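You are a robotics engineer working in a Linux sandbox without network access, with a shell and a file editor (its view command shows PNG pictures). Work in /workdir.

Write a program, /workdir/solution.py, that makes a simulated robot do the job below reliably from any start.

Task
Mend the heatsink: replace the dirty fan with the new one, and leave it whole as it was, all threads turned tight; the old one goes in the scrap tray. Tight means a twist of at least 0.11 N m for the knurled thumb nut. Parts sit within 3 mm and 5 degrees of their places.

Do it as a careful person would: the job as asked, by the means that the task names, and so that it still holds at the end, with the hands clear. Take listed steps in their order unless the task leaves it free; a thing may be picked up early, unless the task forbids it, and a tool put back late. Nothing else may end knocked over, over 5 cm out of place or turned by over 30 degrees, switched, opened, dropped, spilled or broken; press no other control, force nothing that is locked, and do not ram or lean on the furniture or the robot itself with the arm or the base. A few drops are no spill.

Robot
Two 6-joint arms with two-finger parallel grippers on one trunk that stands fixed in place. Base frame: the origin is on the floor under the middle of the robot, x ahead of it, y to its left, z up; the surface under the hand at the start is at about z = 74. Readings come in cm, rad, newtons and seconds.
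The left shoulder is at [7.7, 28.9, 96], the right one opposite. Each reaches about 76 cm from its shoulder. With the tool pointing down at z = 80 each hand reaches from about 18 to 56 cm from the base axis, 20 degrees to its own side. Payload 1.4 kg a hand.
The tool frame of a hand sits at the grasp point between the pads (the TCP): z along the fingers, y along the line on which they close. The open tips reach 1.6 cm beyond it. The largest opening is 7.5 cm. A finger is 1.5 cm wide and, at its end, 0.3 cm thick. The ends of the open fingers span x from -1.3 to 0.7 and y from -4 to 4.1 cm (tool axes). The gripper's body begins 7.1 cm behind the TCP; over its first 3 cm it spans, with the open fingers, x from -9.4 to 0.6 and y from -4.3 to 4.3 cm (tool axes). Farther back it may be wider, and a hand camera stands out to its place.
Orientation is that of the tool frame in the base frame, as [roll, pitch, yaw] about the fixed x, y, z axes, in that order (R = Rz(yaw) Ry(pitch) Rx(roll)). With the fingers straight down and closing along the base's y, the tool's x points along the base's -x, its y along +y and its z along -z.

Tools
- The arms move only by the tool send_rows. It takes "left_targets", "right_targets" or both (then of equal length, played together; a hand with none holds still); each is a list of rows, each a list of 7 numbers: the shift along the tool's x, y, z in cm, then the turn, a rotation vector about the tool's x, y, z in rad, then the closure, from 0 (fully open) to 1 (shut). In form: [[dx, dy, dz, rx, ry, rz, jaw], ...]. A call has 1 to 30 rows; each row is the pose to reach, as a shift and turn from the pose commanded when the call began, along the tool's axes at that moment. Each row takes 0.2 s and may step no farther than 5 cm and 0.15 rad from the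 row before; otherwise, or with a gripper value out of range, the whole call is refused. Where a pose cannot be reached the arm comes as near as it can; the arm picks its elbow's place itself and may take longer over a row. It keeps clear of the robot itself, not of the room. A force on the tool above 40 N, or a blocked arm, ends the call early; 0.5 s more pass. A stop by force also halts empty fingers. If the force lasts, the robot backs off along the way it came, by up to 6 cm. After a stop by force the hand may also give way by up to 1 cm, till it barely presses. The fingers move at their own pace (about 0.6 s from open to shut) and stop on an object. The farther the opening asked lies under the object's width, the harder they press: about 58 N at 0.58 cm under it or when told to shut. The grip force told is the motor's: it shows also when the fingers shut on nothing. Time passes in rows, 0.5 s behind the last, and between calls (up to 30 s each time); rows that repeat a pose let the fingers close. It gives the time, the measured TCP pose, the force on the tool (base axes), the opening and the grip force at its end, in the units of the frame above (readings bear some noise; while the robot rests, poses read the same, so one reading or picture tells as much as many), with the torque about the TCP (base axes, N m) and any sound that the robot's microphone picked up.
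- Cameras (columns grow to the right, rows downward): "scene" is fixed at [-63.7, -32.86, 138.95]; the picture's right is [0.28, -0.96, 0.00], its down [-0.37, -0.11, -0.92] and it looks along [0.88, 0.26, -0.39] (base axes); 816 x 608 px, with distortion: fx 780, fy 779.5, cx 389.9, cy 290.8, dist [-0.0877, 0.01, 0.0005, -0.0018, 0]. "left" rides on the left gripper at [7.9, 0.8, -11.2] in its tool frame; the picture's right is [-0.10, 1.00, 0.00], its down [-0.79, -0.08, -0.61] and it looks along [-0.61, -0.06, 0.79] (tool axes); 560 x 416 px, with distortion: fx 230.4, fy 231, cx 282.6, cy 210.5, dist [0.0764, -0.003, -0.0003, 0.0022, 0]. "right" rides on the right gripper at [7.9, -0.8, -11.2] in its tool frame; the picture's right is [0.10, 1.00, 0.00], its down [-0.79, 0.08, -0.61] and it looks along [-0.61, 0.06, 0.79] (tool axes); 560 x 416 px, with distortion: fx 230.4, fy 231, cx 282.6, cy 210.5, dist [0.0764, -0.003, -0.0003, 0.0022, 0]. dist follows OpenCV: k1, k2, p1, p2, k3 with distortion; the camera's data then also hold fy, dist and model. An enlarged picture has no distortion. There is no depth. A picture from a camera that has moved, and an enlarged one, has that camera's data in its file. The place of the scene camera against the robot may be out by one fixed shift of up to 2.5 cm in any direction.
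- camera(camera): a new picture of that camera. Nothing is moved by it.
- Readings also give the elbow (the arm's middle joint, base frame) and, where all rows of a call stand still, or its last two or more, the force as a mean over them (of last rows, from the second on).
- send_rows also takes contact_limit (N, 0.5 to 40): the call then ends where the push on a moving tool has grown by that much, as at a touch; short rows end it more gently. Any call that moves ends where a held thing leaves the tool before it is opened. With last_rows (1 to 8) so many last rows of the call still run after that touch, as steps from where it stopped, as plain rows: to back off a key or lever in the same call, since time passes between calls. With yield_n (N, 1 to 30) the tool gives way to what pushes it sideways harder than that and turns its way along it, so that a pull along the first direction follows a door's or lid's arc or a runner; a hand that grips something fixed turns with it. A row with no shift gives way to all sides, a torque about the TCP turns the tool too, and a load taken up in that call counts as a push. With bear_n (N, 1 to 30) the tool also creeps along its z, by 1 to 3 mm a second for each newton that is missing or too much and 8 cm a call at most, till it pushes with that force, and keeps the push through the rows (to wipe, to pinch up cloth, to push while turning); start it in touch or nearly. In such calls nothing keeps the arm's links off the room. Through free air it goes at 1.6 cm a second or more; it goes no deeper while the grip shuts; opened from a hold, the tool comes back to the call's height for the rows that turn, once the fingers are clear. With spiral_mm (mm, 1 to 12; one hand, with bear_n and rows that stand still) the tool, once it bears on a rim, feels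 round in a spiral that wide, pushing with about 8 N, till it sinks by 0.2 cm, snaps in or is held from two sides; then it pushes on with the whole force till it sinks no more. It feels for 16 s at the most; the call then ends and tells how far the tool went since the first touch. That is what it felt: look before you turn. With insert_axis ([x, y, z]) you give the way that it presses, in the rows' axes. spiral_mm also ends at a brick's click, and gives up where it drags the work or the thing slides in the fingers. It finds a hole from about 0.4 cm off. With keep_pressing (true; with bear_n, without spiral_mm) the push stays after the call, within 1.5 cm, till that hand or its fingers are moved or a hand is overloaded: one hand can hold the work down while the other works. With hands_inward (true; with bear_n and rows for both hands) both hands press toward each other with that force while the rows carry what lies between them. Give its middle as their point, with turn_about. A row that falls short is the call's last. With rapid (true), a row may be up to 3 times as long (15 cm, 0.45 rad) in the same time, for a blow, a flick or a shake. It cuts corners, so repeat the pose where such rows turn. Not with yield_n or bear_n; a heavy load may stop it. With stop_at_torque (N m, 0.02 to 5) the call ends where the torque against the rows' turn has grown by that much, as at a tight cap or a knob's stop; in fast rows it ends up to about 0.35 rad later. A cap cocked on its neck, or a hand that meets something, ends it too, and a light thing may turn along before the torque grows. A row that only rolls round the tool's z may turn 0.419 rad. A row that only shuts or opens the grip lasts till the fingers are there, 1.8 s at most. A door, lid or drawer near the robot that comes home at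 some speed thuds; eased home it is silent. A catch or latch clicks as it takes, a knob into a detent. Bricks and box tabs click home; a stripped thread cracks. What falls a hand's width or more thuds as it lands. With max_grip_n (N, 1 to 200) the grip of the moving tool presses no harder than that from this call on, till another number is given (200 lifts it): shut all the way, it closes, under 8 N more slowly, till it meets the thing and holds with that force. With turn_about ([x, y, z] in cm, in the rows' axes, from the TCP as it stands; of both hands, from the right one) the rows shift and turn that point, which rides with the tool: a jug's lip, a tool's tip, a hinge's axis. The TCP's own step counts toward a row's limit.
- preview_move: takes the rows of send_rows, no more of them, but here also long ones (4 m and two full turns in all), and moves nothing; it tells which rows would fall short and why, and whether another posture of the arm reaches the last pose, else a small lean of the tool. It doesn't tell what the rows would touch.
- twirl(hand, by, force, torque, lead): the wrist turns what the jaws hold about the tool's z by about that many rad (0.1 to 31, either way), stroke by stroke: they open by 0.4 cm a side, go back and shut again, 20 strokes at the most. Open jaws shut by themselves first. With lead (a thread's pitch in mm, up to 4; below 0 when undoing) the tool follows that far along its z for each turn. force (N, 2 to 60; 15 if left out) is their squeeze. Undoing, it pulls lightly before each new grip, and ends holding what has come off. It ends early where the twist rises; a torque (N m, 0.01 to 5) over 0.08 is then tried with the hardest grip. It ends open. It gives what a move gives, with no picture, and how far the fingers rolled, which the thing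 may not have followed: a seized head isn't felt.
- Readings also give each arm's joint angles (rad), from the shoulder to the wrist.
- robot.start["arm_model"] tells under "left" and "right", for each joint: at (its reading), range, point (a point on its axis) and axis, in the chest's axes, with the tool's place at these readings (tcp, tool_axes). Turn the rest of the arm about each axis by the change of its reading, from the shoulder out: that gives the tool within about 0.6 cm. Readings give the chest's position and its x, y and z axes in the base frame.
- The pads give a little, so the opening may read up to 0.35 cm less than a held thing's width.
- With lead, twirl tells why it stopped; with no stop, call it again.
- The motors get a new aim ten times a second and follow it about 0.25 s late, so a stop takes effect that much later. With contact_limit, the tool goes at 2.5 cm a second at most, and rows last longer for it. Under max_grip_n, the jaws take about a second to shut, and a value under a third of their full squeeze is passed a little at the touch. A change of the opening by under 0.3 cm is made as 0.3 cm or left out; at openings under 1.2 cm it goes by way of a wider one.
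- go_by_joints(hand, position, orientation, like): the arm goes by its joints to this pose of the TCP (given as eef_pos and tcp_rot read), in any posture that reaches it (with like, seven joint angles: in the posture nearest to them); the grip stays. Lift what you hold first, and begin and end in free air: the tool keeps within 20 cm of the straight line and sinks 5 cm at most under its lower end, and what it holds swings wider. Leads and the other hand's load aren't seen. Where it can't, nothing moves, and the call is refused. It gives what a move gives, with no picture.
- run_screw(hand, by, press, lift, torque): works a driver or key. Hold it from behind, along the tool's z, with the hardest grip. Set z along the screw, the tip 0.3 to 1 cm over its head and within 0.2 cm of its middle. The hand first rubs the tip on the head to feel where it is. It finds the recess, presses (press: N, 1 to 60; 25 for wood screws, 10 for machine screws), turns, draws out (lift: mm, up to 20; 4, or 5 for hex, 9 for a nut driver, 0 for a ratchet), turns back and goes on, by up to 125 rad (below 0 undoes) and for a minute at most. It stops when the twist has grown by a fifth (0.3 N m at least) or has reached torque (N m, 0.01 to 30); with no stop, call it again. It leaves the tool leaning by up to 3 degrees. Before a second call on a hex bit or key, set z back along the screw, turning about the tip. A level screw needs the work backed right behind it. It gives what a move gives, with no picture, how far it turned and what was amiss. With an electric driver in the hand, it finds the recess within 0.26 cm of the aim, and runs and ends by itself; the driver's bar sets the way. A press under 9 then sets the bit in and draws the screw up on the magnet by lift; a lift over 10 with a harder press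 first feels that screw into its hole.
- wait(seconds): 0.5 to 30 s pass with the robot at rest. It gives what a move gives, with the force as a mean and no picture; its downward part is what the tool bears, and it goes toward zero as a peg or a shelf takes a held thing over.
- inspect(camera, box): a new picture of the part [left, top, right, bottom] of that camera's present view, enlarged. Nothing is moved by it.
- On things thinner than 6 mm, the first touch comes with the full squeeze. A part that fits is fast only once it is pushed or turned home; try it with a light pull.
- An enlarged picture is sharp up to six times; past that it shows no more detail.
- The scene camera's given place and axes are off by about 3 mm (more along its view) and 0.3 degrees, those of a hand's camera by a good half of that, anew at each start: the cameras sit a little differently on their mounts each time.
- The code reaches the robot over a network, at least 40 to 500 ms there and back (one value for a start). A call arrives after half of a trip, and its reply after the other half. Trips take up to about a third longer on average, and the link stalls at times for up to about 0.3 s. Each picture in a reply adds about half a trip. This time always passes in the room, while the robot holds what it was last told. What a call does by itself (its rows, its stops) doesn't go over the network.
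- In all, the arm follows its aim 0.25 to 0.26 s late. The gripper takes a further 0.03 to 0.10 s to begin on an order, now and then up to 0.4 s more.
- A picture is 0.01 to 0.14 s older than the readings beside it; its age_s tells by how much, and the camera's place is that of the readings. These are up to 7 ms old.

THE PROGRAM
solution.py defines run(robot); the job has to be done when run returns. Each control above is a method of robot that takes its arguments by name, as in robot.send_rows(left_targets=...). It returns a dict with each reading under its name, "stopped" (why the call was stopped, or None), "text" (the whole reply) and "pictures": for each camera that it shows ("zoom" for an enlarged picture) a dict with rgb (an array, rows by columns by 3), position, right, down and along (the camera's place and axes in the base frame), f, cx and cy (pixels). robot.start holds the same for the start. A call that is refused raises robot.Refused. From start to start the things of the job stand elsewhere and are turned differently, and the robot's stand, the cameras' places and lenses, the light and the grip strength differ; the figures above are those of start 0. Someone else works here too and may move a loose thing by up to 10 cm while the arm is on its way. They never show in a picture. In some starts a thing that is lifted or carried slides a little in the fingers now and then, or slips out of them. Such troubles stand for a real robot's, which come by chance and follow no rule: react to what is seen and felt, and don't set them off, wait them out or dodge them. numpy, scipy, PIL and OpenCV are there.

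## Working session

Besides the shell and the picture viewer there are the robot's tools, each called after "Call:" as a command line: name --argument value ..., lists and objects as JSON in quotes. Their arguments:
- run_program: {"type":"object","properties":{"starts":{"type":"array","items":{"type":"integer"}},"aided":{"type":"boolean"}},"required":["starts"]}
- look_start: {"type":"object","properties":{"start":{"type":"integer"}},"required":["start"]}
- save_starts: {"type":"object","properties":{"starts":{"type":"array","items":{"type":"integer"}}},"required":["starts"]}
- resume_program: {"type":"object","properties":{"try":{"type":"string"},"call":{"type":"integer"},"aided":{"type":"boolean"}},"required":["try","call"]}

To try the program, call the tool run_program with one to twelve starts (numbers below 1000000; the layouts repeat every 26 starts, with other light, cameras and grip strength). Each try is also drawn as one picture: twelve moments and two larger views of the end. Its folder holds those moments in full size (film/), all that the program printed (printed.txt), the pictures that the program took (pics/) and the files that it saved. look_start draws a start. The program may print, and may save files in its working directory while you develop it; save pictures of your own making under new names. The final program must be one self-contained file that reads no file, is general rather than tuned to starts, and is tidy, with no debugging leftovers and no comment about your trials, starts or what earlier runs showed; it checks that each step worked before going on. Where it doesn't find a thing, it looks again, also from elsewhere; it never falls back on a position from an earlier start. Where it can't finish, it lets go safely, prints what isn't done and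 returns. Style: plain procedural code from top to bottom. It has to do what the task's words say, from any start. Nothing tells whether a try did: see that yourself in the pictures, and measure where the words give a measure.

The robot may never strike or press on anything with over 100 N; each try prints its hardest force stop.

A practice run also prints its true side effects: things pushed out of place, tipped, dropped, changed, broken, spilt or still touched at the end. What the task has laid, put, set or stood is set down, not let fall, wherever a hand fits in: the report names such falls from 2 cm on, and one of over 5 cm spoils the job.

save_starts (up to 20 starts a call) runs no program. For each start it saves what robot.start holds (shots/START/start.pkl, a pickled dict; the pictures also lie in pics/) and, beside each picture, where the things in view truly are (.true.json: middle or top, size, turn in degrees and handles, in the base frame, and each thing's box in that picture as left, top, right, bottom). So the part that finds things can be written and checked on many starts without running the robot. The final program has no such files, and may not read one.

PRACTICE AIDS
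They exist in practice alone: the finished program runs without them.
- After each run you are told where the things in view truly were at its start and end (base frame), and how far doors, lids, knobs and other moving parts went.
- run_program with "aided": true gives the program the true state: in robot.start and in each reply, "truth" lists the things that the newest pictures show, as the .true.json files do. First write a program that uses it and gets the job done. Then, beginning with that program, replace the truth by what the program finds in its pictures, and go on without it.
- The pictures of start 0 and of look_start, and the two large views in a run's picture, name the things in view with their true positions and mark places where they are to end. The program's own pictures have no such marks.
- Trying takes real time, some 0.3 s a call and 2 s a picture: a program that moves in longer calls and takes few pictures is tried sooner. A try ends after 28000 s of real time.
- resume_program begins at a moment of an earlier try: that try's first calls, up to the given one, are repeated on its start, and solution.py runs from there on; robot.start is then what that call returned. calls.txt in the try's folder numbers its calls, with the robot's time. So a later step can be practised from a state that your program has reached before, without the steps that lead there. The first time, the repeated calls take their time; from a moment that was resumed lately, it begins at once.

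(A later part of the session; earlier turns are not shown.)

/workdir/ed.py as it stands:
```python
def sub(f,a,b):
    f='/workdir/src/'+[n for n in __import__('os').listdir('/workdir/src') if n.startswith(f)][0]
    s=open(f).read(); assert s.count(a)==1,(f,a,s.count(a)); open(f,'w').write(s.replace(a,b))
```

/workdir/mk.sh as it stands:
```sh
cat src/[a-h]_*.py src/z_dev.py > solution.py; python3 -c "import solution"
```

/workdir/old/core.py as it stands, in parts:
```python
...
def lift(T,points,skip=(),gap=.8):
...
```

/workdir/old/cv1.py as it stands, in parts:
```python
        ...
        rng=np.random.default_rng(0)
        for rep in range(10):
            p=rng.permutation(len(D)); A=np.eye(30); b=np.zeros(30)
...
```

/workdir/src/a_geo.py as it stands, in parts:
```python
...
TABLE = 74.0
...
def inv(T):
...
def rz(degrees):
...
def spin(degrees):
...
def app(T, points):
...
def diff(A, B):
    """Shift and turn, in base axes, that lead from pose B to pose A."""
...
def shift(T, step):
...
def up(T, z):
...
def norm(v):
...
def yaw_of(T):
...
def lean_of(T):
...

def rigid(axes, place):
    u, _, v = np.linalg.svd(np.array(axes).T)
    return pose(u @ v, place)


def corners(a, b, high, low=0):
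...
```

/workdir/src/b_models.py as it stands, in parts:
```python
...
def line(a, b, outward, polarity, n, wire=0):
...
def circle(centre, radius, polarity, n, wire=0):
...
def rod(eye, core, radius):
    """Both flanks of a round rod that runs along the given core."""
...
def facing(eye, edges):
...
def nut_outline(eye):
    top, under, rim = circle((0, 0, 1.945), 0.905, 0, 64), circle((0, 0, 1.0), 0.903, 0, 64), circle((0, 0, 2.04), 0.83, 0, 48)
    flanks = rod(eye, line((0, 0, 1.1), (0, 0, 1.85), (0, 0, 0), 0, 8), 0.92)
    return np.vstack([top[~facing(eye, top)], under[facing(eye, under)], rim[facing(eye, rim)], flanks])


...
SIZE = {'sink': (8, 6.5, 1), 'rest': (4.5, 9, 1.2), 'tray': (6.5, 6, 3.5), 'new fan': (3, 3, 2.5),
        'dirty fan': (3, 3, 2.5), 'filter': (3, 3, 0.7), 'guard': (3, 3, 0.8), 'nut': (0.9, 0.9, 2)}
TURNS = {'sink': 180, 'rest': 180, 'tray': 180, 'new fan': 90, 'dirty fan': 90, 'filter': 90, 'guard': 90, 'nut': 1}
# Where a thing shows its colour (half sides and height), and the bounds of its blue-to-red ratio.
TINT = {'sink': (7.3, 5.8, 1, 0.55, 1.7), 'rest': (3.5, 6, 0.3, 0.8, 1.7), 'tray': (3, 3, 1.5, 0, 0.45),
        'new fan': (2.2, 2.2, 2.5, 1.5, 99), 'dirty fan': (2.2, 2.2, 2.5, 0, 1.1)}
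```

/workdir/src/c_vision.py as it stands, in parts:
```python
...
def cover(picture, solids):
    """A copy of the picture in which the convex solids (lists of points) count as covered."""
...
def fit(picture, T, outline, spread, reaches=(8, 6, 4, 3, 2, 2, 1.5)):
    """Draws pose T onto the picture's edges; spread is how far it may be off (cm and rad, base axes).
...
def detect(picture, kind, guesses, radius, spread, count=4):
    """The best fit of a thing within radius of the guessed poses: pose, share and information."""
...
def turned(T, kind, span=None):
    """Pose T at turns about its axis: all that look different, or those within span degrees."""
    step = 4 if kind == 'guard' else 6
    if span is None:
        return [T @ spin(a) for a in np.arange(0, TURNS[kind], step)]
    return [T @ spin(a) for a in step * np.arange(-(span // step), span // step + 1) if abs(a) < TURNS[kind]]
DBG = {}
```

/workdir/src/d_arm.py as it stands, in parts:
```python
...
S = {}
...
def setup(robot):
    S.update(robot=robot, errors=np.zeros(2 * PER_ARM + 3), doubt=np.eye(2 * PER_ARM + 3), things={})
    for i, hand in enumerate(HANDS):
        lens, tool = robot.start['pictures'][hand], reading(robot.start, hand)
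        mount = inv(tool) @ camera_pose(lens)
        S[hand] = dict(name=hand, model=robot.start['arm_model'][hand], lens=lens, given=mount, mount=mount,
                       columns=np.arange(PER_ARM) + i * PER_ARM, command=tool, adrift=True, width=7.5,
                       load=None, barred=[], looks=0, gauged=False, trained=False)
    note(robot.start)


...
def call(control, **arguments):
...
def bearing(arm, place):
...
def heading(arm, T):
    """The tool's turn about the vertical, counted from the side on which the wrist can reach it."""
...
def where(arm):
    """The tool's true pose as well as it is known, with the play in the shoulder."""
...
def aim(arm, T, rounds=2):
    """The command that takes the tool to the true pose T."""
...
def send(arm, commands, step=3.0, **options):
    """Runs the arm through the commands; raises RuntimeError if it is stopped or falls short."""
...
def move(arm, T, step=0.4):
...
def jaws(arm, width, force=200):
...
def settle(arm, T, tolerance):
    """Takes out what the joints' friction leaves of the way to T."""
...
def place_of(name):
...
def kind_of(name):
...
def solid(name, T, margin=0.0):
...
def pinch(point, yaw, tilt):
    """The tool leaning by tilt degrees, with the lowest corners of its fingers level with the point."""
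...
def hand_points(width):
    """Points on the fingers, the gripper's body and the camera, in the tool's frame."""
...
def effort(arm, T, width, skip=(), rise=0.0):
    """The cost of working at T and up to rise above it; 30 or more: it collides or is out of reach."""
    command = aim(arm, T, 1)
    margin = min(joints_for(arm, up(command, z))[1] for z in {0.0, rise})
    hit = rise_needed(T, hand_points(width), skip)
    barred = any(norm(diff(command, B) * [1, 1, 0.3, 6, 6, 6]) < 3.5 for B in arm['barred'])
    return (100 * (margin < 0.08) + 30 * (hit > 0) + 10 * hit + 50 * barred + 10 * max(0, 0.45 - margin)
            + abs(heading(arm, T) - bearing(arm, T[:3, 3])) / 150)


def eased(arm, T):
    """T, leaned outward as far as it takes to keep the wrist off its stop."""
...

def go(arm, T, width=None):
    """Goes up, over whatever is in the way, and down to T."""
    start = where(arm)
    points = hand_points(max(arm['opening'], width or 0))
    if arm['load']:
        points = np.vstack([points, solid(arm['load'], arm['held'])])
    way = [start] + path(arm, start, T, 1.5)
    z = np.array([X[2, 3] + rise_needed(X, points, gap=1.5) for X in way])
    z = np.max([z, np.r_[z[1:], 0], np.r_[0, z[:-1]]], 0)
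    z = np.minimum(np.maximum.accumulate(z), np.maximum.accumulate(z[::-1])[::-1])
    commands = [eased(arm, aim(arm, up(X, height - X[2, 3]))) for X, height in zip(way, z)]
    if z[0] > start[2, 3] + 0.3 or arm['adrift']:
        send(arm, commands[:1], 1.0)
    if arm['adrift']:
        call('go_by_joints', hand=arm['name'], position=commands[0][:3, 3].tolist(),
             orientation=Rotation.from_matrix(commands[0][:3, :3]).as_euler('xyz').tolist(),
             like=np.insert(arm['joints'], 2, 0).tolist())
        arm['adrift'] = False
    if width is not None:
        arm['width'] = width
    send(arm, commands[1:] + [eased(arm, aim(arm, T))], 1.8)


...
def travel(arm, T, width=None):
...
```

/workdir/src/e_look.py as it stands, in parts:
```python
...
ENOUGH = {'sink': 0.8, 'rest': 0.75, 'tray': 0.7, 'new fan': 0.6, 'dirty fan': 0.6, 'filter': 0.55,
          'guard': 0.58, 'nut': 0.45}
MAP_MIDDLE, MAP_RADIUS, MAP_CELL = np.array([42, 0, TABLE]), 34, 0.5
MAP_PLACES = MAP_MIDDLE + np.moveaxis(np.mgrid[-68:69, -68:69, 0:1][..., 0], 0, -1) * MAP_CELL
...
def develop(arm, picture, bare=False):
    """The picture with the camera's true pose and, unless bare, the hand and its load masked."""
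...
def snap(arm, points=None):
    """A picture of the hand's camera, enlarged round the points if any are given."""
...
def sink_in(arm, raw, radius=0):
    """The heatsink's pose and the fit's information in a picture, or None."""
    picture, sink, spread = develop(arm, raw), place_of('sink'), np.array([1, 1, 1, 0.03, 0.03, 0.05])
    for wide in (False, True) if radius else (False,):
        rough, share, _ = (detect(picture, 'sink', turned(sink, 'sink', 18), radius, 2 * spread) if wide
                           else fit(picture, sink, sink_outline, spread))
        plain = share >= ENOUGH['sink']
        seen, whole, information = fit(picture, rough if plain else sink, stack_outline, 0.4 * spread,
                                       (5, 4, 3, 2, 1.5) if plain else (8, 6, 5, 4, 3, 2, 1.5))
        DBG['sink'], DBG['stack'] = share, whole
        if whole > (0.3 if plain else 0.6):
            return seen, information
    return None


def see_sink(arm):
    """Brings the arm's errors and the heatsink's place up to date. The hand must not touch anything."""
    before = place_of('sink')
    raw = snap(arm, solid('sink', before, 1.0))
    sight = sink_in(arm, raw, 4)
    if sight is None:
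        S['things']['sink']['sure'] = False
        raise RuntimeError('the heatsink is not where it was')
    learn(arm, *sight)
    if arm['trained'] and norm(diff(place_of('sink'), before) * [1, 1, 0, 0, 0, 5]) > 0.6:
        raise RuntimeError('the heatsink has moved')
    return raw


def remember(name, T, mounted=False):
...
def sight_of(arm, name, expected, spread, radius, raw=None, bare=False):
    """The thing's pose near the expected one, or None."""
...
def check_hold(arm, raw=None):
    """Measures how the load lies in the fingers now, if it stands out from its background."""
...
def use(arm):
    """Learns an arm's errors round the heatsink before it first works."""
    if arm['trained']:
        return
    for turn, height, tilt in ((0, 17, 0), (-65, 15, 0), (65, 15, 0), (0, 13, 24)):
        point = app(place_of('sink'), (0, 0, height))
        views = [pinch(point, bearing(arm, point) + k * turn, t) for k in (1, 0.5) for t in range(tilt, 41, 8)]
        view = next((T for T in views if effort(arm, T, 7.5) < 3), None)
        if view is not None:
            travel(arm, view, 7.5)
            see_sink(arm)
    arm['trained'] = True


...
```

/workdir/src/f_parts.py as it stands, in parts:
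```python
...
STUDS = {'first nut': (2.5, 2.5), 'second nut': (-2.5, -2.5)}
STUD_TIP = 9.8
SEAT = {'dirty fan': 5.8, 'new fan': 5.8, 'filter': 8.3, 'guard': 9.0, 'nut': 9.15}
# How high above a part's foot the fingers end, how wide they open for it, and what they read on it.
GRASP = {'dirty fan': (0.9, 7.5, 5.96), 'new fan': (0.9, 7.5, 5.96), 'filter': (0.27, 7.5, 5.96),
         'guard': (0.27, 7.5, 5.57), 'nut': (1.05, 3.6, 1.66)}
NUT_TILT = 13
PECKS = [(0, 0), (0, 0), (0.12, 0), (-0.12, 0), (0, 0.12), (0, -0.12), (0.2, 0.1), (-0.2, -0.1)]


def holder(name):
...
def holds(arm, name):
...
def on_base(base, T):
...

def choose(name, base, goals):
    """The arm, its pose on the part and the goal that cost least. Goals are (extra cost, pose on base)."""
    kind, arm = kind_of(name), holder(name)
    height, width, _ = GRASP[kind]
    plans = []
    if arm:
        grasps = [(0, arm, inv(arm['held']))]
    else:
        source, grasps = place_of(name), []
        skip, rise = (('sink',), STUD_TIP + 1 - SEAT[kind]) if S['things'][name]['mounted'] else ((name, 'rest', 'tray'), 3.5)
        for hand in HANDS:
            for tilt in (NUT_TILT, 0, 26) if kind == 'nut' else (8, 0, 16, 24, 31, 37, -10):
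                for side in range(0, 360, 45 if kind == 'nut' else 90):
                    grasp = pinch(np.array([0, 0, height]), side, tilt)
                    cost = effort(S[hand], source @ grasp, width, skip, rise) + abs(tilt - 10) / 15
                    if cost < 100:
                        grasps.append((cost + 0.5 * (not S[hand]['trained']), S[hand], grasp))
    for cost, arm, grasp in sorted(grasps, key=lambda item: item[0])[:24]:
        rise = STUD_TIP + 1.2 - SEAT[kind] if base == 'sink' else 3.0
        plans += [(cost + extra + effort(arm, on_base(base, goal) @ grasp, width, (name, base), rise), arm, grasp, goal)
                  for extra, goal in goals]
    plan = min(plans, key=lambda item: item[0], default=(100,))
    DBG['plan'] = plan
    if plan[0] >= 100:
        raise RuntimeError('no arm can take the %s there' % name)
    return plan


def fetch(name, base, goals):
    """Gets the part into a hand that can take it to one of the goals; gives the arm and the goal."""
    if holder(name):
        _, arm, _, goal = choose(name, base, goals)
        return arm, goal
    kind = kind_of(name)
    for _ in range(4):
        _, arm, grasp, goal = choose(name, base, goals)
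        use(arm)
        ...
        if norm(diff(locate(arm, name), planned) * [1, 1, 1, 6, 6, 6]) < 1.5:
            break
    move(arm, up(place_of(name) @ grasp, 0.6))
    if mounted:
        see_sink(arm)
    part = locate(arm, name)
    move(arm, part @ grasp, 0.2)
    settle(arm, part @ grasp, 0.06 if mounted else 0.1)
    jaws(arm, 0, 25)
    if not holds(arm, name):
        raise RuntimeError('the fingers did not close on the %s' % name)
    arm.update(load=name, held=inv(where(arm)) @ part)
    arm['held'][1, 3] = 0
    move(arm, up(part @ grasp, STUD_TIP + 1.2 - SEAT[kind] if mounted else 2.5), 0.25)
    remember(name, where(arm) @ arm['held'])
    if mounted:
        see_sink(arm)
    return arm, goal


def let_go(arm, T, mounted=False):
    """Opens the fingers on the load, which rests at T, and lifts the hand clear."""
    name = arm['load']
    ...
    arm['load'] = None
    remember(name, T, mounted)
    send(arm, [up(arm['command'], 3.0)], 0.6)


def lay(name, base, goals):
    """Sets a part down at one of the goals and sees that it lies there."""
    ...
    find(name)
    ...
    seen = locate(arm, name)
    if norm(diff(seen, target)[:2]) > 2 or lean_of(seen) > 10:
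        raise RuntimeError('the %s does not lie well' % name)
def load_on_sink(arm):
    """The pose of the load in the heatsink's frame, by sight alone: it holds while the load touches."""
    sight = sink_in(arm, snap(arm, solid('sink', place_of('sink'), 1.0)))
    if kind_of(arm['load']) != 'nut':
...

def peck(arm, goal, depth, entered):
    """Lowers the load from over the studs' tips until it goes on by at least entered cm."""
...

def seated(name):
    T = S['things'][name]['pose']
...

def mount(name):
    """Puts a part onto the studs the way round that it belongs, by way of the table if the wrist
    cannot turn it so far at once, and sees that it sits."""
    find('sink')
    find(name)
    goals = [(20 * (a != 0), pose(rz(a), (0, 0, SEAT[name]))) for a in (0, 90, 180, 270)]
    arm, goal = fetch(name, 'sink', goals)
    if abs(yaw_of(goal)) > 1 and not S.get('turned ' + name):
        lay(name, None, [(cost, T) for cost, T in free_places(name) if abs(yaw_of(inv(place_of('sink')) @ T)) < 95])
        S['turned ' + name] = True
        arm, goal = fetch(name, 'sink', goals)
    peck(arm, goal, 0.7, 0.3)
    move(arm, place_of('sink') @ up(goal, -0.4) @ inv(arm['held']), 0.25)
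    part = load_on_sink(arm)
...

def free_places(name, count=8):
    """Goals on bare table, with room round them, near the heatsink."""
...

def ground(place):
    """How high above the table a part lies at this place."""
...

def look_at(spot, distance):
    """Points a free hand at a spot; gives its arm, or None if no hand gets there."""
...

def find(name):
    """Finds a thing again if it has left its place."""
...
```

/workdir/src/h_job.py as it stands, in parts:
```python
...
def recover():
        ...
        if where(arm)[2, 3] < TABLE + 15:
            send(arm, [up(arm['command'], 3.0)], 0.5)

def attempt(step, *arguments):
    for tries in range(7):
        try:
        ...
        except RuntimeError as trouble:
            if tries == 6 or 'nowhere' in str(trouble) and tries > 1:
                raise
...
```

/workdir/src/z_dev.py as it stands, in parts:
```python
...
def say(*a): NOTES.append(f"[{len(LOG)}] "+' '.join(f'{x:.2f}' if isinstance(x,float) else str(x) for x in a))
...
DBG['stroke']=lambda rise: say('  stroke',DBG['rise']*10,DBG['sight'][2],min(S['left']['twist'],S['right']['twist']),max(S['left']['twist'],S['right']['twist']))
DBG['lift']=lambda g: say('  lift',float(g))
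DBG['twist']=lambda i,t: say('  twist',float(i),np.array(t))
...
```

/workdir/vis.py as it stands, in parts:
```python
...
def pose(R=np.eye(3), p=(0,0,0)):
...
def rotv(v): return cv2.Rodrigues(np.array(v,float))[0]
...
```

```bash
cd /workdir && cat > p1.py <<'EOF'
from ed import sub
# ---- models
sub('b','''    return np.vstack([top[~facing(eye, top)], under[facing(eye, under)], rim[facing(eye, rim)], flanks])
''','''    if eye[2] > 0.3 * norm(eye):
        return np.vstack([top[~facing(eye, top)], under[facing(eye, under)], rim[facing(eye, rim)], flanks])
    foot, stem = circle((0, 0, 0), 0.34, 0, 24), rod(eye, line((0, 0, 0.05), (0, 0, 0.75), (0, 0, 0), 0, 10), 0.35)
    return np.vstack([top[facing(eye, top)], under[facing(eye, under)], foot[facing(eye, foot)], flanks, stem])
''')
sub('b',''''rest': (3.5, 6, 0.3, 0.8, 1.7), 'tray': (3, 3, 1.5, 0, 0.45),
        'new fan': (2.2, 2.2, 2.5, 1.5, 99), 'dirty fan': (2.2, 2.2, 2.5, 0, 1.1)}''',''''rest': (3.5, 6, 0.3, 0.65, 1.7), 'tray': (3, 3, 1.5, 0, 0.48),
        'new fan': (2.2, 2.2, 2.5, 1.25, 99), 'dirty fan': (2.2, 2.2, 2.5, 0, 0.9)}
# A nut that lies on its side, in a level frame under the middle of its head.
LYING = pose(rotv([0, np.pi / 2, 0]), (-1.52, 0, 0.9))''')
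sub('c','''    """Pose T at turns about its axis: all that look different, or those within span degrees."""
    step = 4 if kind == 'guard' else 6
    if span is None:
        return [T @ spin(a) for a in np.arange(0, TURNS[kind], step)]
    return [T @ spin(a) for a in step * np.arange(-(span // step), span // step + 1) if abs(a) < TURNS[kind]]
''','''    """Pose T at turns about the vertical: all that look different, or those within span degrees."""
    period, step = (360, 12) if lies(T) else (TURNS[kind], 4 if kind == 'guard' else 6)
    angles = np.arange(0, period, step) if span is None else step * np.arange(-(span // step), span // step + 1)
    pivot = app(T, (0, 0, 1.5))
    return [pose(rz(a), pivot) @ pose(p=-pivot) @ T for a in angles if abs(a) < period]
''')
sub('a','''def rigid(axes''','''def lies(T):
    return lean_of(T) > 45


def rigid(axes''')
# ---- arms
sub('d','''    return (100 * (margin < 0.08) + 30 * (hit > 0)''','''    grounded = app(T, hand_points(width))[:, 2].min() < TABLE + 0.1
    return (100 * (margin < 0.08 or grounded) + 30 * (hit > 0)''')
sub('d','''[1, 1, 0.3, 6, 6, 6]) < 3.5 for''','''[1, 1, 0.3, 9, 9, 9]) < 2.2 for''')
sub('d','''def go(arm, T, width=None):''','''def lift(arm):
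    send(arm, [eased(arm, up(arm['command'], z)) for z in (1.0, 2.0, 3.0)], 0.6)


def go(arm, T, width=None):''')
# ---- looking
sub('e','''    picture, sink, spread = develop(arm, raw), place_of('sink'), np.array([1, 1, 1, 0.03, 0.03, 0.05])
    for wide in (False, True) if radius else (False,):
        rough, share, _ = (detect(picture, 'sink', turned(sink, 'sink', 18), radius, 2 * spread) if wide
                           else fit(picture, sink, sink_outline, spread))
        plain = share >= ENOUGH['sink']
        seen, whole, information = fit(picture, rough if plain else sink, stack_outline, 0.4 * spread,
                                       (5, 4, 3, 2, 1.5) if plain else (8, 6, 5, 4, 3, 2, 1.5))
''','''    picture, sink, spread = develop(arm, raw), place_of('sink'), np.array([1, 1, 1, 0.03, 0.03, 0.05])
    for wide in (False, True) if radius else (False,):
        rough, share, _ = (detect(picture, 'sink', turned(sink, 'sink', 18), radius, 2 * spread) if wide
                           else fit(picture, sink, sink_outline, spread))
        plain = share >= ENOUGH['sink']
        level = fit(picture, pose(rz(yaw_of(rough)), rough[:3, 3]), sink_outline, spread * [1, 1, 1, 0.01, 0.01, 1])[0]
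        fits = [fit(picture, start, stack_outline, 0.4 * spread, (12, 10, 8, 6, 4, 3, 2, 1.5)[first:])
                for start in ((level, rough) if plain else (sink,)) for first in (0, 4)]
        seen, whole, information = max(fits, key=lambda result: result[1])
''')
sub('e','''def see_sink(arm):''','''def snap_sink(arm):
    sink = place_of('sink')
    return snap(arm, np.vstack([solid('sink', sink, 1.0), app(sink, corners(3.3, 3.3, 11.8))]))


def see_sink(arm):''')
sub('e','''    before = place_of('sink')
    raw = snap(arm, solid('sink', before, 1.0))
''','''    before, raw = place_of('sink'), snap_sink(arm)
''')
sub('e','''    for turn, height, tilt in ((0, 17, 0), (-65, 15, 0), (65, 15, 0), (0, 13, 24)):
        point = app(place_of('sink'), (0, 0, height))
        views = [pinch(point, bearing(arm, point) + k * turn, t) for k in (1, 0.5) for t in range(tilt, 41, 8)]
''','''    for turn, distance, tilt in ((0, 14, 0), (-65, 12, 0), (65, 12, 0), (0, 12, 24)):
        point = app(place_of('sink'), (0, 0, 3))
        views = [pinch(point, bearing(arm, point) + k * turn, t) @ pose(p=(0, 0, -distance))
                 for k in (1, 0.5) for t in range(tilt, 41, 8)]
''')
sub('e','''{'nut': (0.5, 0.5, 0.1, 0.005, 0.005, 0.001), 'rest\'''','''{'nut': NUT_SLACK, 'rest\'''')
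sub('e','''MAP_MIDDLE, MAP_RADIUS''','''NUT_SLACK = (0.5, 0.5, 0.1, 0.005, 0.005, 0.15)
MAP_MIDDLE, MAP_RADIUS''')
# ---- parts
sub('f',"""'filter': (0.27, 7.5, 5.96),
         'guard': (0.27, 7.5, 5.57)""","""'filter': (0.33, 7.5, 5.96),
         'guard': (0.27, 7.5, 5.57)""")
sub('f','''PECKS = [(0, 0), (0, 0), (0.12, 0), (-0.12, 0), (0, 0.12), (0, -0.12), (0.2, 0.1), (-0.2, -0.1)]
''','')
s=open('src/f_parts.py').read()
a=s.index('def choose('); b=s.index('def fetch(')
s=s[:a]+'''def grasps_on(name):
    """The tool's poses on a part, each with a cost. A nut that lies is taken at a slant to stand it up."""
    kind = kind_of(name)
    if lies(place_of(name)):
        return [(0, inv(LYING) @ pinch(np.array([0, 0, 0.25]), side, tilt))
                for side, tilt in ((0, -40), (180, 48), (0, 0), (180, 0), (0, 20), (180, 20))]
    return [(abs(tilt - 10) / 15, pinch(np.array([0, 0, GRASP[kind][0]]), side, tilt))
            for tilt in ((NUT_TILT, 0, 26, -20) if kind == 'nut' else (8, 0, 16, 24, 31, 37, -10, -22, -34))
            for side in range(0, 360, 45 if kind == 'nut' else 90)]


def choose(name, base, goals):
    """The arm, its pose on the part and the goal that cost least. Goals are (extra cost, pose on base)."""
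    kind, arm = kind_of(name), holder(name)
    width, off_studs = GRASP[kind][1], STUD_TIP + 1.2 - SEAT[kind]
    if arm:
        grasps = [(0, arm, inv(arm['held']))]
    else:
        skip, rise = (('sink',), off_studs) if S['things'][name]['mounted'] else ((name, 'rest', 'tray'), 3.5)
        grasps = [(cost + 0.5 * (not S[hand]['trained']) + effort(S[hand], place_of(name) @ grasp, width, skip, rise), S[hand], grasp)
                  for hand in HANDS for cost, grasp in grasps_on(name)]
    plan = (100,)
    for cost, arm, grasp in sorted(grasps, key=lambda item: item[0]):
        for extra, goal in goals:
            if cost + extra < plan[0]:
                there = effort(arm, on_base(base, goal) @ grasp, width, (name, base), off_studs if base == 'sink' else 3.0)
                plan = min(plan, (cost + extra + there, arm, grasp, goal), key=lambda item: item[0])
    DBG['plan'] = plan
    if plan[0] >= 100:
        raise RuntimeError('no arm can take the %s there' % name)
    return plan


'''+s[b:]
a=s.index('def peck('); b=s.index('def seated(')
s=s[:a]+'''def thread_on(arm, goal, depth, entered):
    """Lowers the load onto the studs' tips and rubs it toward its place until it goes on by entered cm."""
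    def tool(height):
        return place_of('sink') @ up(goal, STUD_TIP + height - goal[2, 3]) @ inv(arm['held'])

    travel(arm, tool(1.2))
    for _ in range(5):
        see_sink(arm)
        check_hold(arm)
        move(arm, tool(0.3), 0.2)
        see_sink(arm)
        settle(arm, tool(0.25), 0.07)
        DBG['hover'] = diff(where(arm), tool(0.25))
        send(arm, [up(arm['command'], -0.25 - depth)], 0.15)
        for radius in (0.08, 0.12, 0.16, 0.2, None):
            part = load_on_sink(arm)
            DBG['peck'](part, goal)
            miss = diff(place_of('sink') @ goal, place_of('sink') @ part) * [1, 1, 0, 0, 0, 1]
            if part[2, 3] < STUD_TIP - entered and lean_of(part) < 3 and norm(miss[:2]) < 0.25:
                return
            if radius is None or norm(miss[:2]) > 0.4 or lean_of(part) > 3:
                break
            centre = shift(arm['command'], 0.8 * miss)
            send(arm, [shift(centre, np.r_[rz(a) @ (radius, 0, 0), 0, 0, 0]) for a in range(0, 420, 60)] + [centre])
        move(arm, tool(1.2), 0.3)
    raise RuntimeError('the %s does not go onto the studs' % arm['load'])


'''+s[b:]
a=s.index('def mount('); b=s.index('    move(arm, place_of(\'sink\') @ up(goal, -0.4)')
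s=s[:a]+'''def mount(name):
    """Puts a part onto the studs the way round that it belongs, by way of the table if the wrist
    cannot turn it so far at once, and sees that it sits."""
    find('sink')
    find(name)
    goals = [(20 * (a != 0), pose(rz(a), (0, 0, SEAT[name]))) for a in (0, 90, 180, 270)]
    arm, goal = fetch(name, 'sink', goals)
    while abs(yaw_of(goal)) > 1 and S['detours'].count(name) < 2:
        S['detours'].append(name)
        lay(name, None, [(cost + abs(yaw_of(inv(place_of('sink')) @ T)) / 15, T) for cost, T in free_places(name)])
        arm, goal = fetch(name, 'sink', goals)
    thread_on(arm, goal, 0.7, 0.3)
'''+s[b:]
a=s.index('def free_places('); b=s.index('def ground(')
s=s[:a]+'''def free_places(name):
    """Goals on bare table, with room round them, well within reach."""
    bare = S['bare'].copy()
    for other, thing in S['things'].items():
        if other != name and not thing['mounted'] and not holder(other):
            local, (a, b, _) = abs(app(inv(thing['pose']), MAP_PLACES)), SIZE[kind_of(other)]
            bare &= np.hypot(local[..., 0], local[..., 1]) > 2.5 if a < 1 else (local[..., 0] > a) | (local[..., 1] > b)
    room = cv2.distanceTransform(np.uint8(bare), cv2.DIST_L2, 5) * MAP_CELL - SIZE[kind_of(name)][0]
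    x, y = MAP_PLACES[..., 0], MAP_PLACES[..., 1]
    cost = 0.5 * np.maximum(0, 7 - room) + 2 * np.maximum(0, 3 - room) + 50 * (room < 1) + 0.15 * np.hypot(x - 36, y) + np.maximum(0, 27 - x)
    places = []
    for _ in range(12):
        best = np.unravel_index(cost.argmin(), cost.shape)
        places.append((cost[best], MAP_PLACES[best]))
        cost[np.linalg.norm(MAP_PLACES - MAP_PLACES[best], axis=2) < 3.5] = 1000
    return [(extra - places[0][0], pose(rz(a), place)) for extra, place in places for a in range(0, 360, 45)]


def stand_nut(name):
    """Stands a nut on the table. One that lies is first laid better if no hand can right it from there."""
    for _ in range(3):
        goals = free_places(name)
        slants = [grasp for _, grasp in grasps_on(name)[:2]] if lies(place_of(name)) else []
        lay(name, None, goals + [(cost + 15 + min(effort(S[hand], T @ LYING @ grasp, 3.6, (name,), 3.5) for hand in HANDS),
                                  T @ LYING) for grasp in slants for cost, T in goals[:40]])
        if not lies(place_of(name)):
            return
    raise RuntimeError('the %s cannot be stood up' % name)


'''+s[b:]
a=s.index('def look_at('); b=s.index('def find(')
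s=s[:a]+'''def look_at(spot, distance, turn=0):
    """Points a free hand at a spot, its camera away from the robot's shelf; gives the arm, or None."""
    def cost(arm, a, tilt, T):
        return (effort(arm, T, 7.5) + tilt / 10 + abs(a - turn) / 50 + (not arm['trained'])
                + max(0, 24 - (T @ arm['mount'])[0, 3]) / 2)

    views = [(S[hand], a, tilt, pinch(spot, bearing(S[hand], spot) + a, tilt) @ pose(p=(0, 0, -distance)))
             for hand in HANDS if not S[hand]['load'] for a in (0, -50, 50, -100, 100) for tilt in (0, 10, 20, 30)]
    arm, _, _, view = best = min(views, key=lambda item: cost(*item))
    if cost(*best) < 30:
        use(arm)
        travel(arm, view, 7.5)
        return arm


def search_round(arm, name, spot):
    """The pose of a part that rests within about 11 cm of the spot, or None."""
    kind, sink = kind_of(name), place_of('sink')
    known = [solid(other, place_of(other), 0.2) for other, thing in S['things'].items()
             if kind_of(other) in GRASP and thing['sure'] and not holder(other)]
    picture = cover(develop(arm, snap(arm, spot + corners(9, 9, 0))), known + [app(sink, corners(3.7, 3.7, 6, 2))])
    slack = NUT_SLACK if kind == 'nut' else (1, 1, 0.6, 0.1, 0.1, 0.2)
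    seen, share, _ = max((detect(picture, kind, turned(pose(p=spot) @ resting, kind), 12, slack, 10)
                          for resting in ((np.eye(4), LYING) if kind == 'nut' else (np.eye(4),))), key=lambda result: result[1])
    DBG['hunt'](name, picture, seen, share)
    if share < ENOUGH[kind] + 0.12 * (kind == 'nut'):
        return None
    if kind == 'nut':
        ray = app(seen, (0, 0, 1.5)) - picture['camera'][:3, 3]
        seen[:3, 3] += ray * (TABLE + ground(seen[:3, 3]) + 0.9 * lies(seen) - seen[2, 3]) / ray[2]
    return sight_of(arm, name, seen, slack, 1.0)


def hunt(name):
    """Looks for a part on the stack, if it was last there, and then in widening rings on the table."""
    kind, last = kind_of(name), place_of(name)
    local = inv(place_of('sink')) @ last
    if norm(local[:2, 3]) < 5 and local[2, 3] > 5:
        seat = place_of('sink') @ pose(rz(yaw_of(local)), (*STUDS.get(name, (0, 0)), SEAT[kind]))
        arm = look_at(seat[:3, 3] - [0, 0, 4], 9)
        if arm:
            see_sink(arm)
            seen = sight_of(arm, name, up(seat, 0.2), NUT_SLACK if kind == 'nut' else (1, 1, 1, 0.2, 0.2, 0.2),
                            0.5 if kind == 'nut' else 2.5)
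            if seen is not None:
                return remember(name, seen, mounted=True)
    for radius, count, turn in ((0, 1, 0), (0, 1, 100), (0, 1, -100), (10, 6, 0), (10, 3, 100), (10, 3, -100), (21, 12, 0)):
        for k in range(count):
            spot = np.r_[last[:2, 3], TABLE + 0.3] + rz(360 * k / count + turn) @ [radius, 0, 0]
            arm = spot[0] > 8 and look_at(np.maximum(spot, [19, -99, 0]), 16, turn)
            seen = search_round(arm, name, np.maximum(spot, [17, -99, 0])) if arm else None
            if seen is not None:
                return remember(name, seen)
    raise RuntimeError('the %s is nowhere to be seen' % name)


'''+s[b:]
open('src/f_parts.py','w').write(s)
sub('d','''things={})''','''things={}, detours=[])''')
sub('f','''    jaws(arm, 0, 25)
    if not holds(arm, name):
        raise RuntimeError('the fingers did not close on the %s' % name)
    arm.update(load=name, held=inv(where(arm)) @ part)
''','''    send(arm, [up(arm['command'], diff(arm['read'], arm['command'])[2])])
    jaws(arm, 0, 25)
    DBG['grasp'](diff(where(arm), part @ grasp))
    if not holds(arm, name) or abs(diff(where(arm), part @ grasp)[2]) > (0.2 if kind == 'filter' else 0.35):
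        raise RuntimeError('the fingers did not close well on the %s' % name)
    arm.update(load=name, held=inv(where(arm)) @ part)
''')
sub('f','''    remember(name, T, mounted)
    send(arm, [up(arm['command'], 3.0)], 0.6)
''','''    remember(name, T, mounted)
    lift(arm)
''')
sub('f','''    if norm(diff(seen, target)[:2]) > 2 or lean_of(seen) > 10:''','''    if norm(diff(seen, target)[:2]) > 2 or abs(lean_of(seen) - lean_of(target)) > 10:''')
sub('f','''    sight = sink_in(arm, snap(arm, solid('sink', place_of('sink'), 1.0)))''','''    sight = sink_in(arm, snap_sink(arm))''')
sub('h','''            send(arm, [up(arm['command'], 3.0)], 0.5)''','''            lift(arm)''')
sub('h','''range(7)''','''range(10)''')
sub('h','''tries == 6 or 'nowhere' in str(trouble) and tries > 1''','''tries == 9 or 'nowhere' in str(trouble) and tries > 1''')
sub('z','''DBG['lift']=''','''DBG['grasp']=lambda d: say('  grasp',d[:3]*10)
DBG['lift']=''')
EOF
python3 p1.py && cat > src/g_nuts.py <<'EOF'


# ---------------------------------------------------------------- the thumb nuts
# A nut is turned in strokes of the whole hand, which leans so that the wrist stays over the stud.
# A stroke runs from a swing (in degrees) to one side of the arm's bearing to as much on the other.

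SWINGS = (100, 85, 70, 55, 40)
PITCH = 0.07
FREE_RISE = 0.42


def nut_seat(name, rise=0.0):
    return pose(p=(*STUDS[name], SEAT['nut'] + rise))


def nut_grip(arm, name, rise, turn):
    point = app(place_of('sink') @ nut_seat(name, rise), (0, 0, GRASP['nut'][0]))
    return pinch(point, bearing(arm, point) + turn, NUT_TILT)


def nut_arm(name):
    """The arm that turns a nut on its stud most easily, ready for work, and its swing."""
    def cost(arm, span):
        return sum(effort(arm, nut_grip(arm, name, 0, a), 3.6, ('sink',), 3) for a in (-span, 0, span)) - span / 5

    use(min(((S[hand], span) for hand in HANDS for span in SWINGS), key=lambda item: cost(*item))[0])
    return min(((S[hand], span) for hand in HANDS for span in SWINGS if S[hand]['trained']), key=lambda item: cost(*item))


def swing(arm, name, rise, a, b):
    turns = np.linspace(a, b, int(abs(b - a) / 7.8) + 2)[1:]
    return [aim(arm, nut_grip(arm, name, rise, turn)) for turn in turns]


def nut_rise(arm, name, raw, guess):
    """How far the nut stands above its seat, from where the line of sight to it passes the stud."""
    seat = place_of('sink') @ nut_seat(name)
    seen = sight_of(arm, name, up(seat, guess), (0.3, 0.3, 0.05, 0.003, 0.003, 0.001), 0.6, raw)
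    if seen is not None:
        eye, top = app(inv(seat), [S['picture']['camera'][:3, 3], app(seen, (0, 0, 1.5))])
        ray = top - eye
        nearest = eye - ray * (eye[:2] @ ray[:2]) / (ray[:2] @ ray[:2])
        DBG['rise'] = nearest - [0, 0, 1.5]
        if norm(nearest[:2]) < 0.25 and -0.3 < nearest[2] - 1.5 < FREE_RISE + 0.3:
            return nearest[2] - 1.5
    S['things'][name]['sure'] = False
    raise RuntimeError('the %s does not show on its stud' % name)


def reach_nut(arm, name, rise, turn):
    """Lowers the open fingers round the nut on its stud; gives how far it stands above its seat."""
    send(arm, [aim(arm, nut_grip(arm, name, rise + z, turn)) for z in (1.0, 0.6, 0.3, 0.1, 0.1)])
    rise = nut_rise(arm, name, see_sink(arm), rise)
    remember(name, place_of('sink') @ nut_seat(name, rise), mounted=True)
    settle(arm, nut_grip(arm, name, rise, turn), 0.13)
    return rise


def grip_nut(arm, name, force):
    jaws(arm, 0, force)
    if not holds(arm, name):
        raise RuntimeError('the fingers did not close on the %s' % name)


def swing_back(arm, name, rise, a, b):
    jaws(arm, GRASP['nut'][1])
    send(arm, [aim(arm, nut_grip(arm, name, rise + z, a)) for z in (0.7, 1.4)] + swing(arm, name, rise + 1.4, a, b))


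def come_to_nut(name, side):
    """Brings a hand over a nut on its stud, swung to one side; gives the arm, its swing and the nut's rise."""
    arm, span = nut_arm(name)
    travel(arm, nut_grip(arm, name, 2.8, side * span), GRASP['nut'][1])
    return arm, span, nut_rise(arm, name, see_sink(arm), S['things'][name]['pose'][2, 3] - SEAT['nut'])


def height_over_sink(arm):
    sight = sink_in(arm, snap_sink(arm))
    return app(inv(sight[0]) @ where(arm), (0, 0, 0))[2] if sight else np.nan


def unscrew(name):
    """Turns a nut off its stud and keeps it in the hand."""
    arm, span, rise = come_to_nut(name, -1)
    for stroke in range(2000 // span):
        rise = reach_nut(arm, name, rise, -span)
        DBG['stroke'](rise)
        held = inv(where(arm)) @ place_of(name)
        grip_nut(arm, name, 30 if stroke > 0 and rise > 0.07 else 200)
        send(arm, swing(arm, name, rise - 0.25, -span, span))
        rise += PITCH * span / 180
        if rise > FREE_RISE - 0.1:
            low = height_over_sink(arm)
            move(arm, nut_grip(arm, name, rise + 0.9, span), 0.2)
            gain = height_over_sink(arm) - low
            DBG['lift'](gain)
            if gain > 0.35:
                break
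            move(arm, nut_grip(arm, name, rise - 0.2, span), 0.3)
        swing_back(arm, name, rise, span, -span)
    else:
        raise RuntimeError('the %s does not come off' % name)
    held[1, 3] = 0
    arm.update(load=name, held=held)
    move(arm, nut_grip(arm, name, 2.0, span), 0.3)
    remember(name, where(arm) @ held)
    see_sink(arm)


def take_off_nut(name):
    find('sink')
    find(name)
    if S['things'][name]['mounted']:
        unscrew(name)
    stand_nut(name)


def start_nut(name):
    """Sets a nut on its stud and gives it a first stroke under a light push."""
    def facing_to(turn):
        """The nut on its seat, turned so that the hand stands turn degrees from the arm's bearing."""
        tool = place_of('sink') @ nut_seat(name) @ inv(arm['held'])
        return nut_seat(name) @ spin(bearing(arm, tool[:3, 3]) + turn - heading(arm, tool))

    def reached(turn):
        return effort(arm, place_of('sink') @ facing_to(turn) @ inv(arm['held']), 3.6, ('sink',), 2) < 30

    arm, _ = fetch(name, 'sink', [(0, nut_seat(name) @ spin(a)) for a in range(0, 360, 45)])
    first = next((a for a in range(80, -41, -15) if reached(a)), 0)
    last = next((a for a in range(first, -101, -15) if not reached(a - 15)), -100)
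    goal = facing_to(first)
    thread_on(arm, goal, 0.65, 0.11)
    pivot = place_of('sink') @ up(goal, FREE_RISE - 0.5)
    stroke = [aim(arm, pivot @ spin(-a) @ inv(arm['held'])) for a in np.linspace(0, first - last, 25)]
    send(arm, stroke[1:])
    part = load_on_sink(arm)
    DBG['peck'](part, goal)
    if part[2, 3] > STUD_TIP - 0.11 or norm(diff(part, goal)[:2]) > 0.5:
        send(arm, stroke[::-1])
        raise RuntimeError('the %s has not taken the thread' % name)
    let_go(arm, place_of('sink') @ nut_seat(name, FREE_RISE - PITCH / 2), mounted=True)


def run_down(arm, name, span, rise):
    """Turns a nut down to its seat with a grip that slips before it strains the thread."""
    heights, step = [], PITCH * span / 180
    while len(heights) < 4 or min(heights[-4:-2]) - max(heights[-2:]) > 0.4 * step or heights[-1] > 0.16:
        if len(heights) > 2200 // span or len(heights) > 6 and heights[-1] > 0.16 and heights[-6] - heights[-1] < step:
            return None
        rise = reach_nut(arm, name, rise, span)
        heights.append(rise)
        grip_nut(arm, name, 15)
        send(arm, swing(arm, name, rise - (0.5 if rise > 0.3 else 0.1), span, -span))
        DBG['stroke'](rise)
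        swing_back(arm, name, rise, -span, span)
    return rise


def twist_at_rest(arm):
    call('wait', seconds=0.7)
    return arm['twist']


def tighten(name):
    """Runs a nut down, then turns it in small steps until the wrist feels about twice the twist asked for."""
    arm, span, rise = come_to_nut(name, 1)
    rise = run_down(arm, name, span, rise)
    if rise is None:
        unscrew(name)
        raise RuntimeError('the %s does not run down' % name)
    for _ in range(400 // span):
        rise = reach_nut(arm, name, rise, span)
        send(arm, swing(arm, name, rise, span, span - 15))
        idle, twists = twist_at_rest(arm), []
        grip_nut(arm, name, 200)
        for turn in range(span - 15, 7 - span, -8):
            send(arm, swing(arm, name, rise, turn, turn - 8))
            twists.append(twist_at_rest(arm) - idle)
            if twists[-1] > 0.2 or len(twists) > 3 and min(twists[-4:]) > 0.15:
                DBG['twist'](idle, twists)
                jaws(arm, GRASP['nut'][1])
                return lift(arm)
        DBG['twist'](idle, twists)
        swing_back(arm, name, rise, turn - 8, span)
    raise RuntimeError('the %s does not come tight' % name)


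def put_on_nut(name):
    find('sink')
    find(name)
    if lies(place_of(name)):
        stand_nut(name)
    if not S['things'][name]['mounted']:
        start_nut(name)
    tighten(name)
EOF
sh mk.sh; python3 plans.py 0 4 7 15 18 22
```

```text
0 [38.2 -1.4] gua 0.9 r t7 | fil 0.8 r t7 | dir 0.8 l t7 | new 2.8 r t10 | fil 0.8 r t7 | gua 0.9 r t7 ['2.0', '2.0']
4 [ 48.8 -12. ] gua 1.1 r t7 | fil 1.1 r t7 | dir 2.4 l t37 | new 0.8 r t7 | fil 1.1 r t7 | gua 1.1 r t7 ['2.0', '2.1']
7 [38.2 -1.4] gua 0.9 r t7 | fil 0.8 r t7 | dir 0.8 l t7 | new 2.9 r t10 | fil 0.8 r t7 | gua 0.9 r t7 ['2.0', '2.0']
15 [ 45.3 -15.6] gua 1.0 r t7 | fil 1.1 r t7 | dir 2.4 l t37 | new 1.7 r t0 | fil 1.1 r t7 | gua 1.0 r t7 ['2.0', '2.0']
18 [ 41.7 -12. ] gua 1.0 r t7 | fil 1.0 r t7 | dir 1.6 l t24 | new 3.6 r t10 | fil 1.0 r t7 | gua 1.0 r t7 ['2.0', '2.0']
22 [45.3  5.7] gua 1.6 r t24 | fil 1.0 l t16 | dir 1.2 l t16 | new 1.9 l t16 | fil 1.0 l t16 | gua 1.6 r t24 ['2.4', '2.0']Traceback (most recent call last):
  File "/workdir/p1.py", line 76, in <module>
    sub('e','''MAP_MIDDLE, MAP_RADIUS''','''NUT_SLACK = (0.5, 0.5, 0.1, 0.005, 0.005, 0.15)
    ~~~^^^^^^^^^^^^^^^^^^^^^^^^^^^^^^^^^^^^^^^^^^^^^^^^^^^^^^^^^^^^^^^^^^^^^^^^^^^^^^^^^^^^
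    MAP_MIDDLE, MAP_RADIUS''')
    ^^^^^^^^^^^^^^^^^^^^^^^^^^
  File "/workdir/ed.py", line 3, in sub
    s=open(f).read(); assert s.count(a)==1,(f,a,s.count(a)); open(f,'w').write(s.replace(a,b))
                             ^^^^^^^^^^^^^
AssertionError: ('/workdir/src/e_look.py', 'MAP_MIDDLE, MAP_RADIUS', 2)
```

```bash
cd /workdir && ls -t /tmp/bash_jobs.*/ | head -3; d=$(ls -td /tmp/bash_jobs.*/* | sed -n 2p); ls $d; grep -l "SWINGS = " /tmp/bash_jobs.*/*/* 2>/dev/null | head
```

```text
a93520ee9058
G.pkl
ba1.pkl
calls.py
det1.py
ed.py
fits.pkl
geo0.py
geo1.py
geo2.py
geo3.py
geo4.py
geo5.py
lib.py
m1.png
m2.png
mk.sh
mont.py
notes.py
old
oor.py
p1.py
pics
plans.py
pv.py
rs.py
runs
shots
solution.py
src
start0
sv.py
t1.py
t10.py
t11.py
t12.py
t2.py
t3.py
t4.py
t5.py
t6.py
t7.py
t8.py
t9.py
v2.pkl
v3.pkl
views.pkl
vis.py
```

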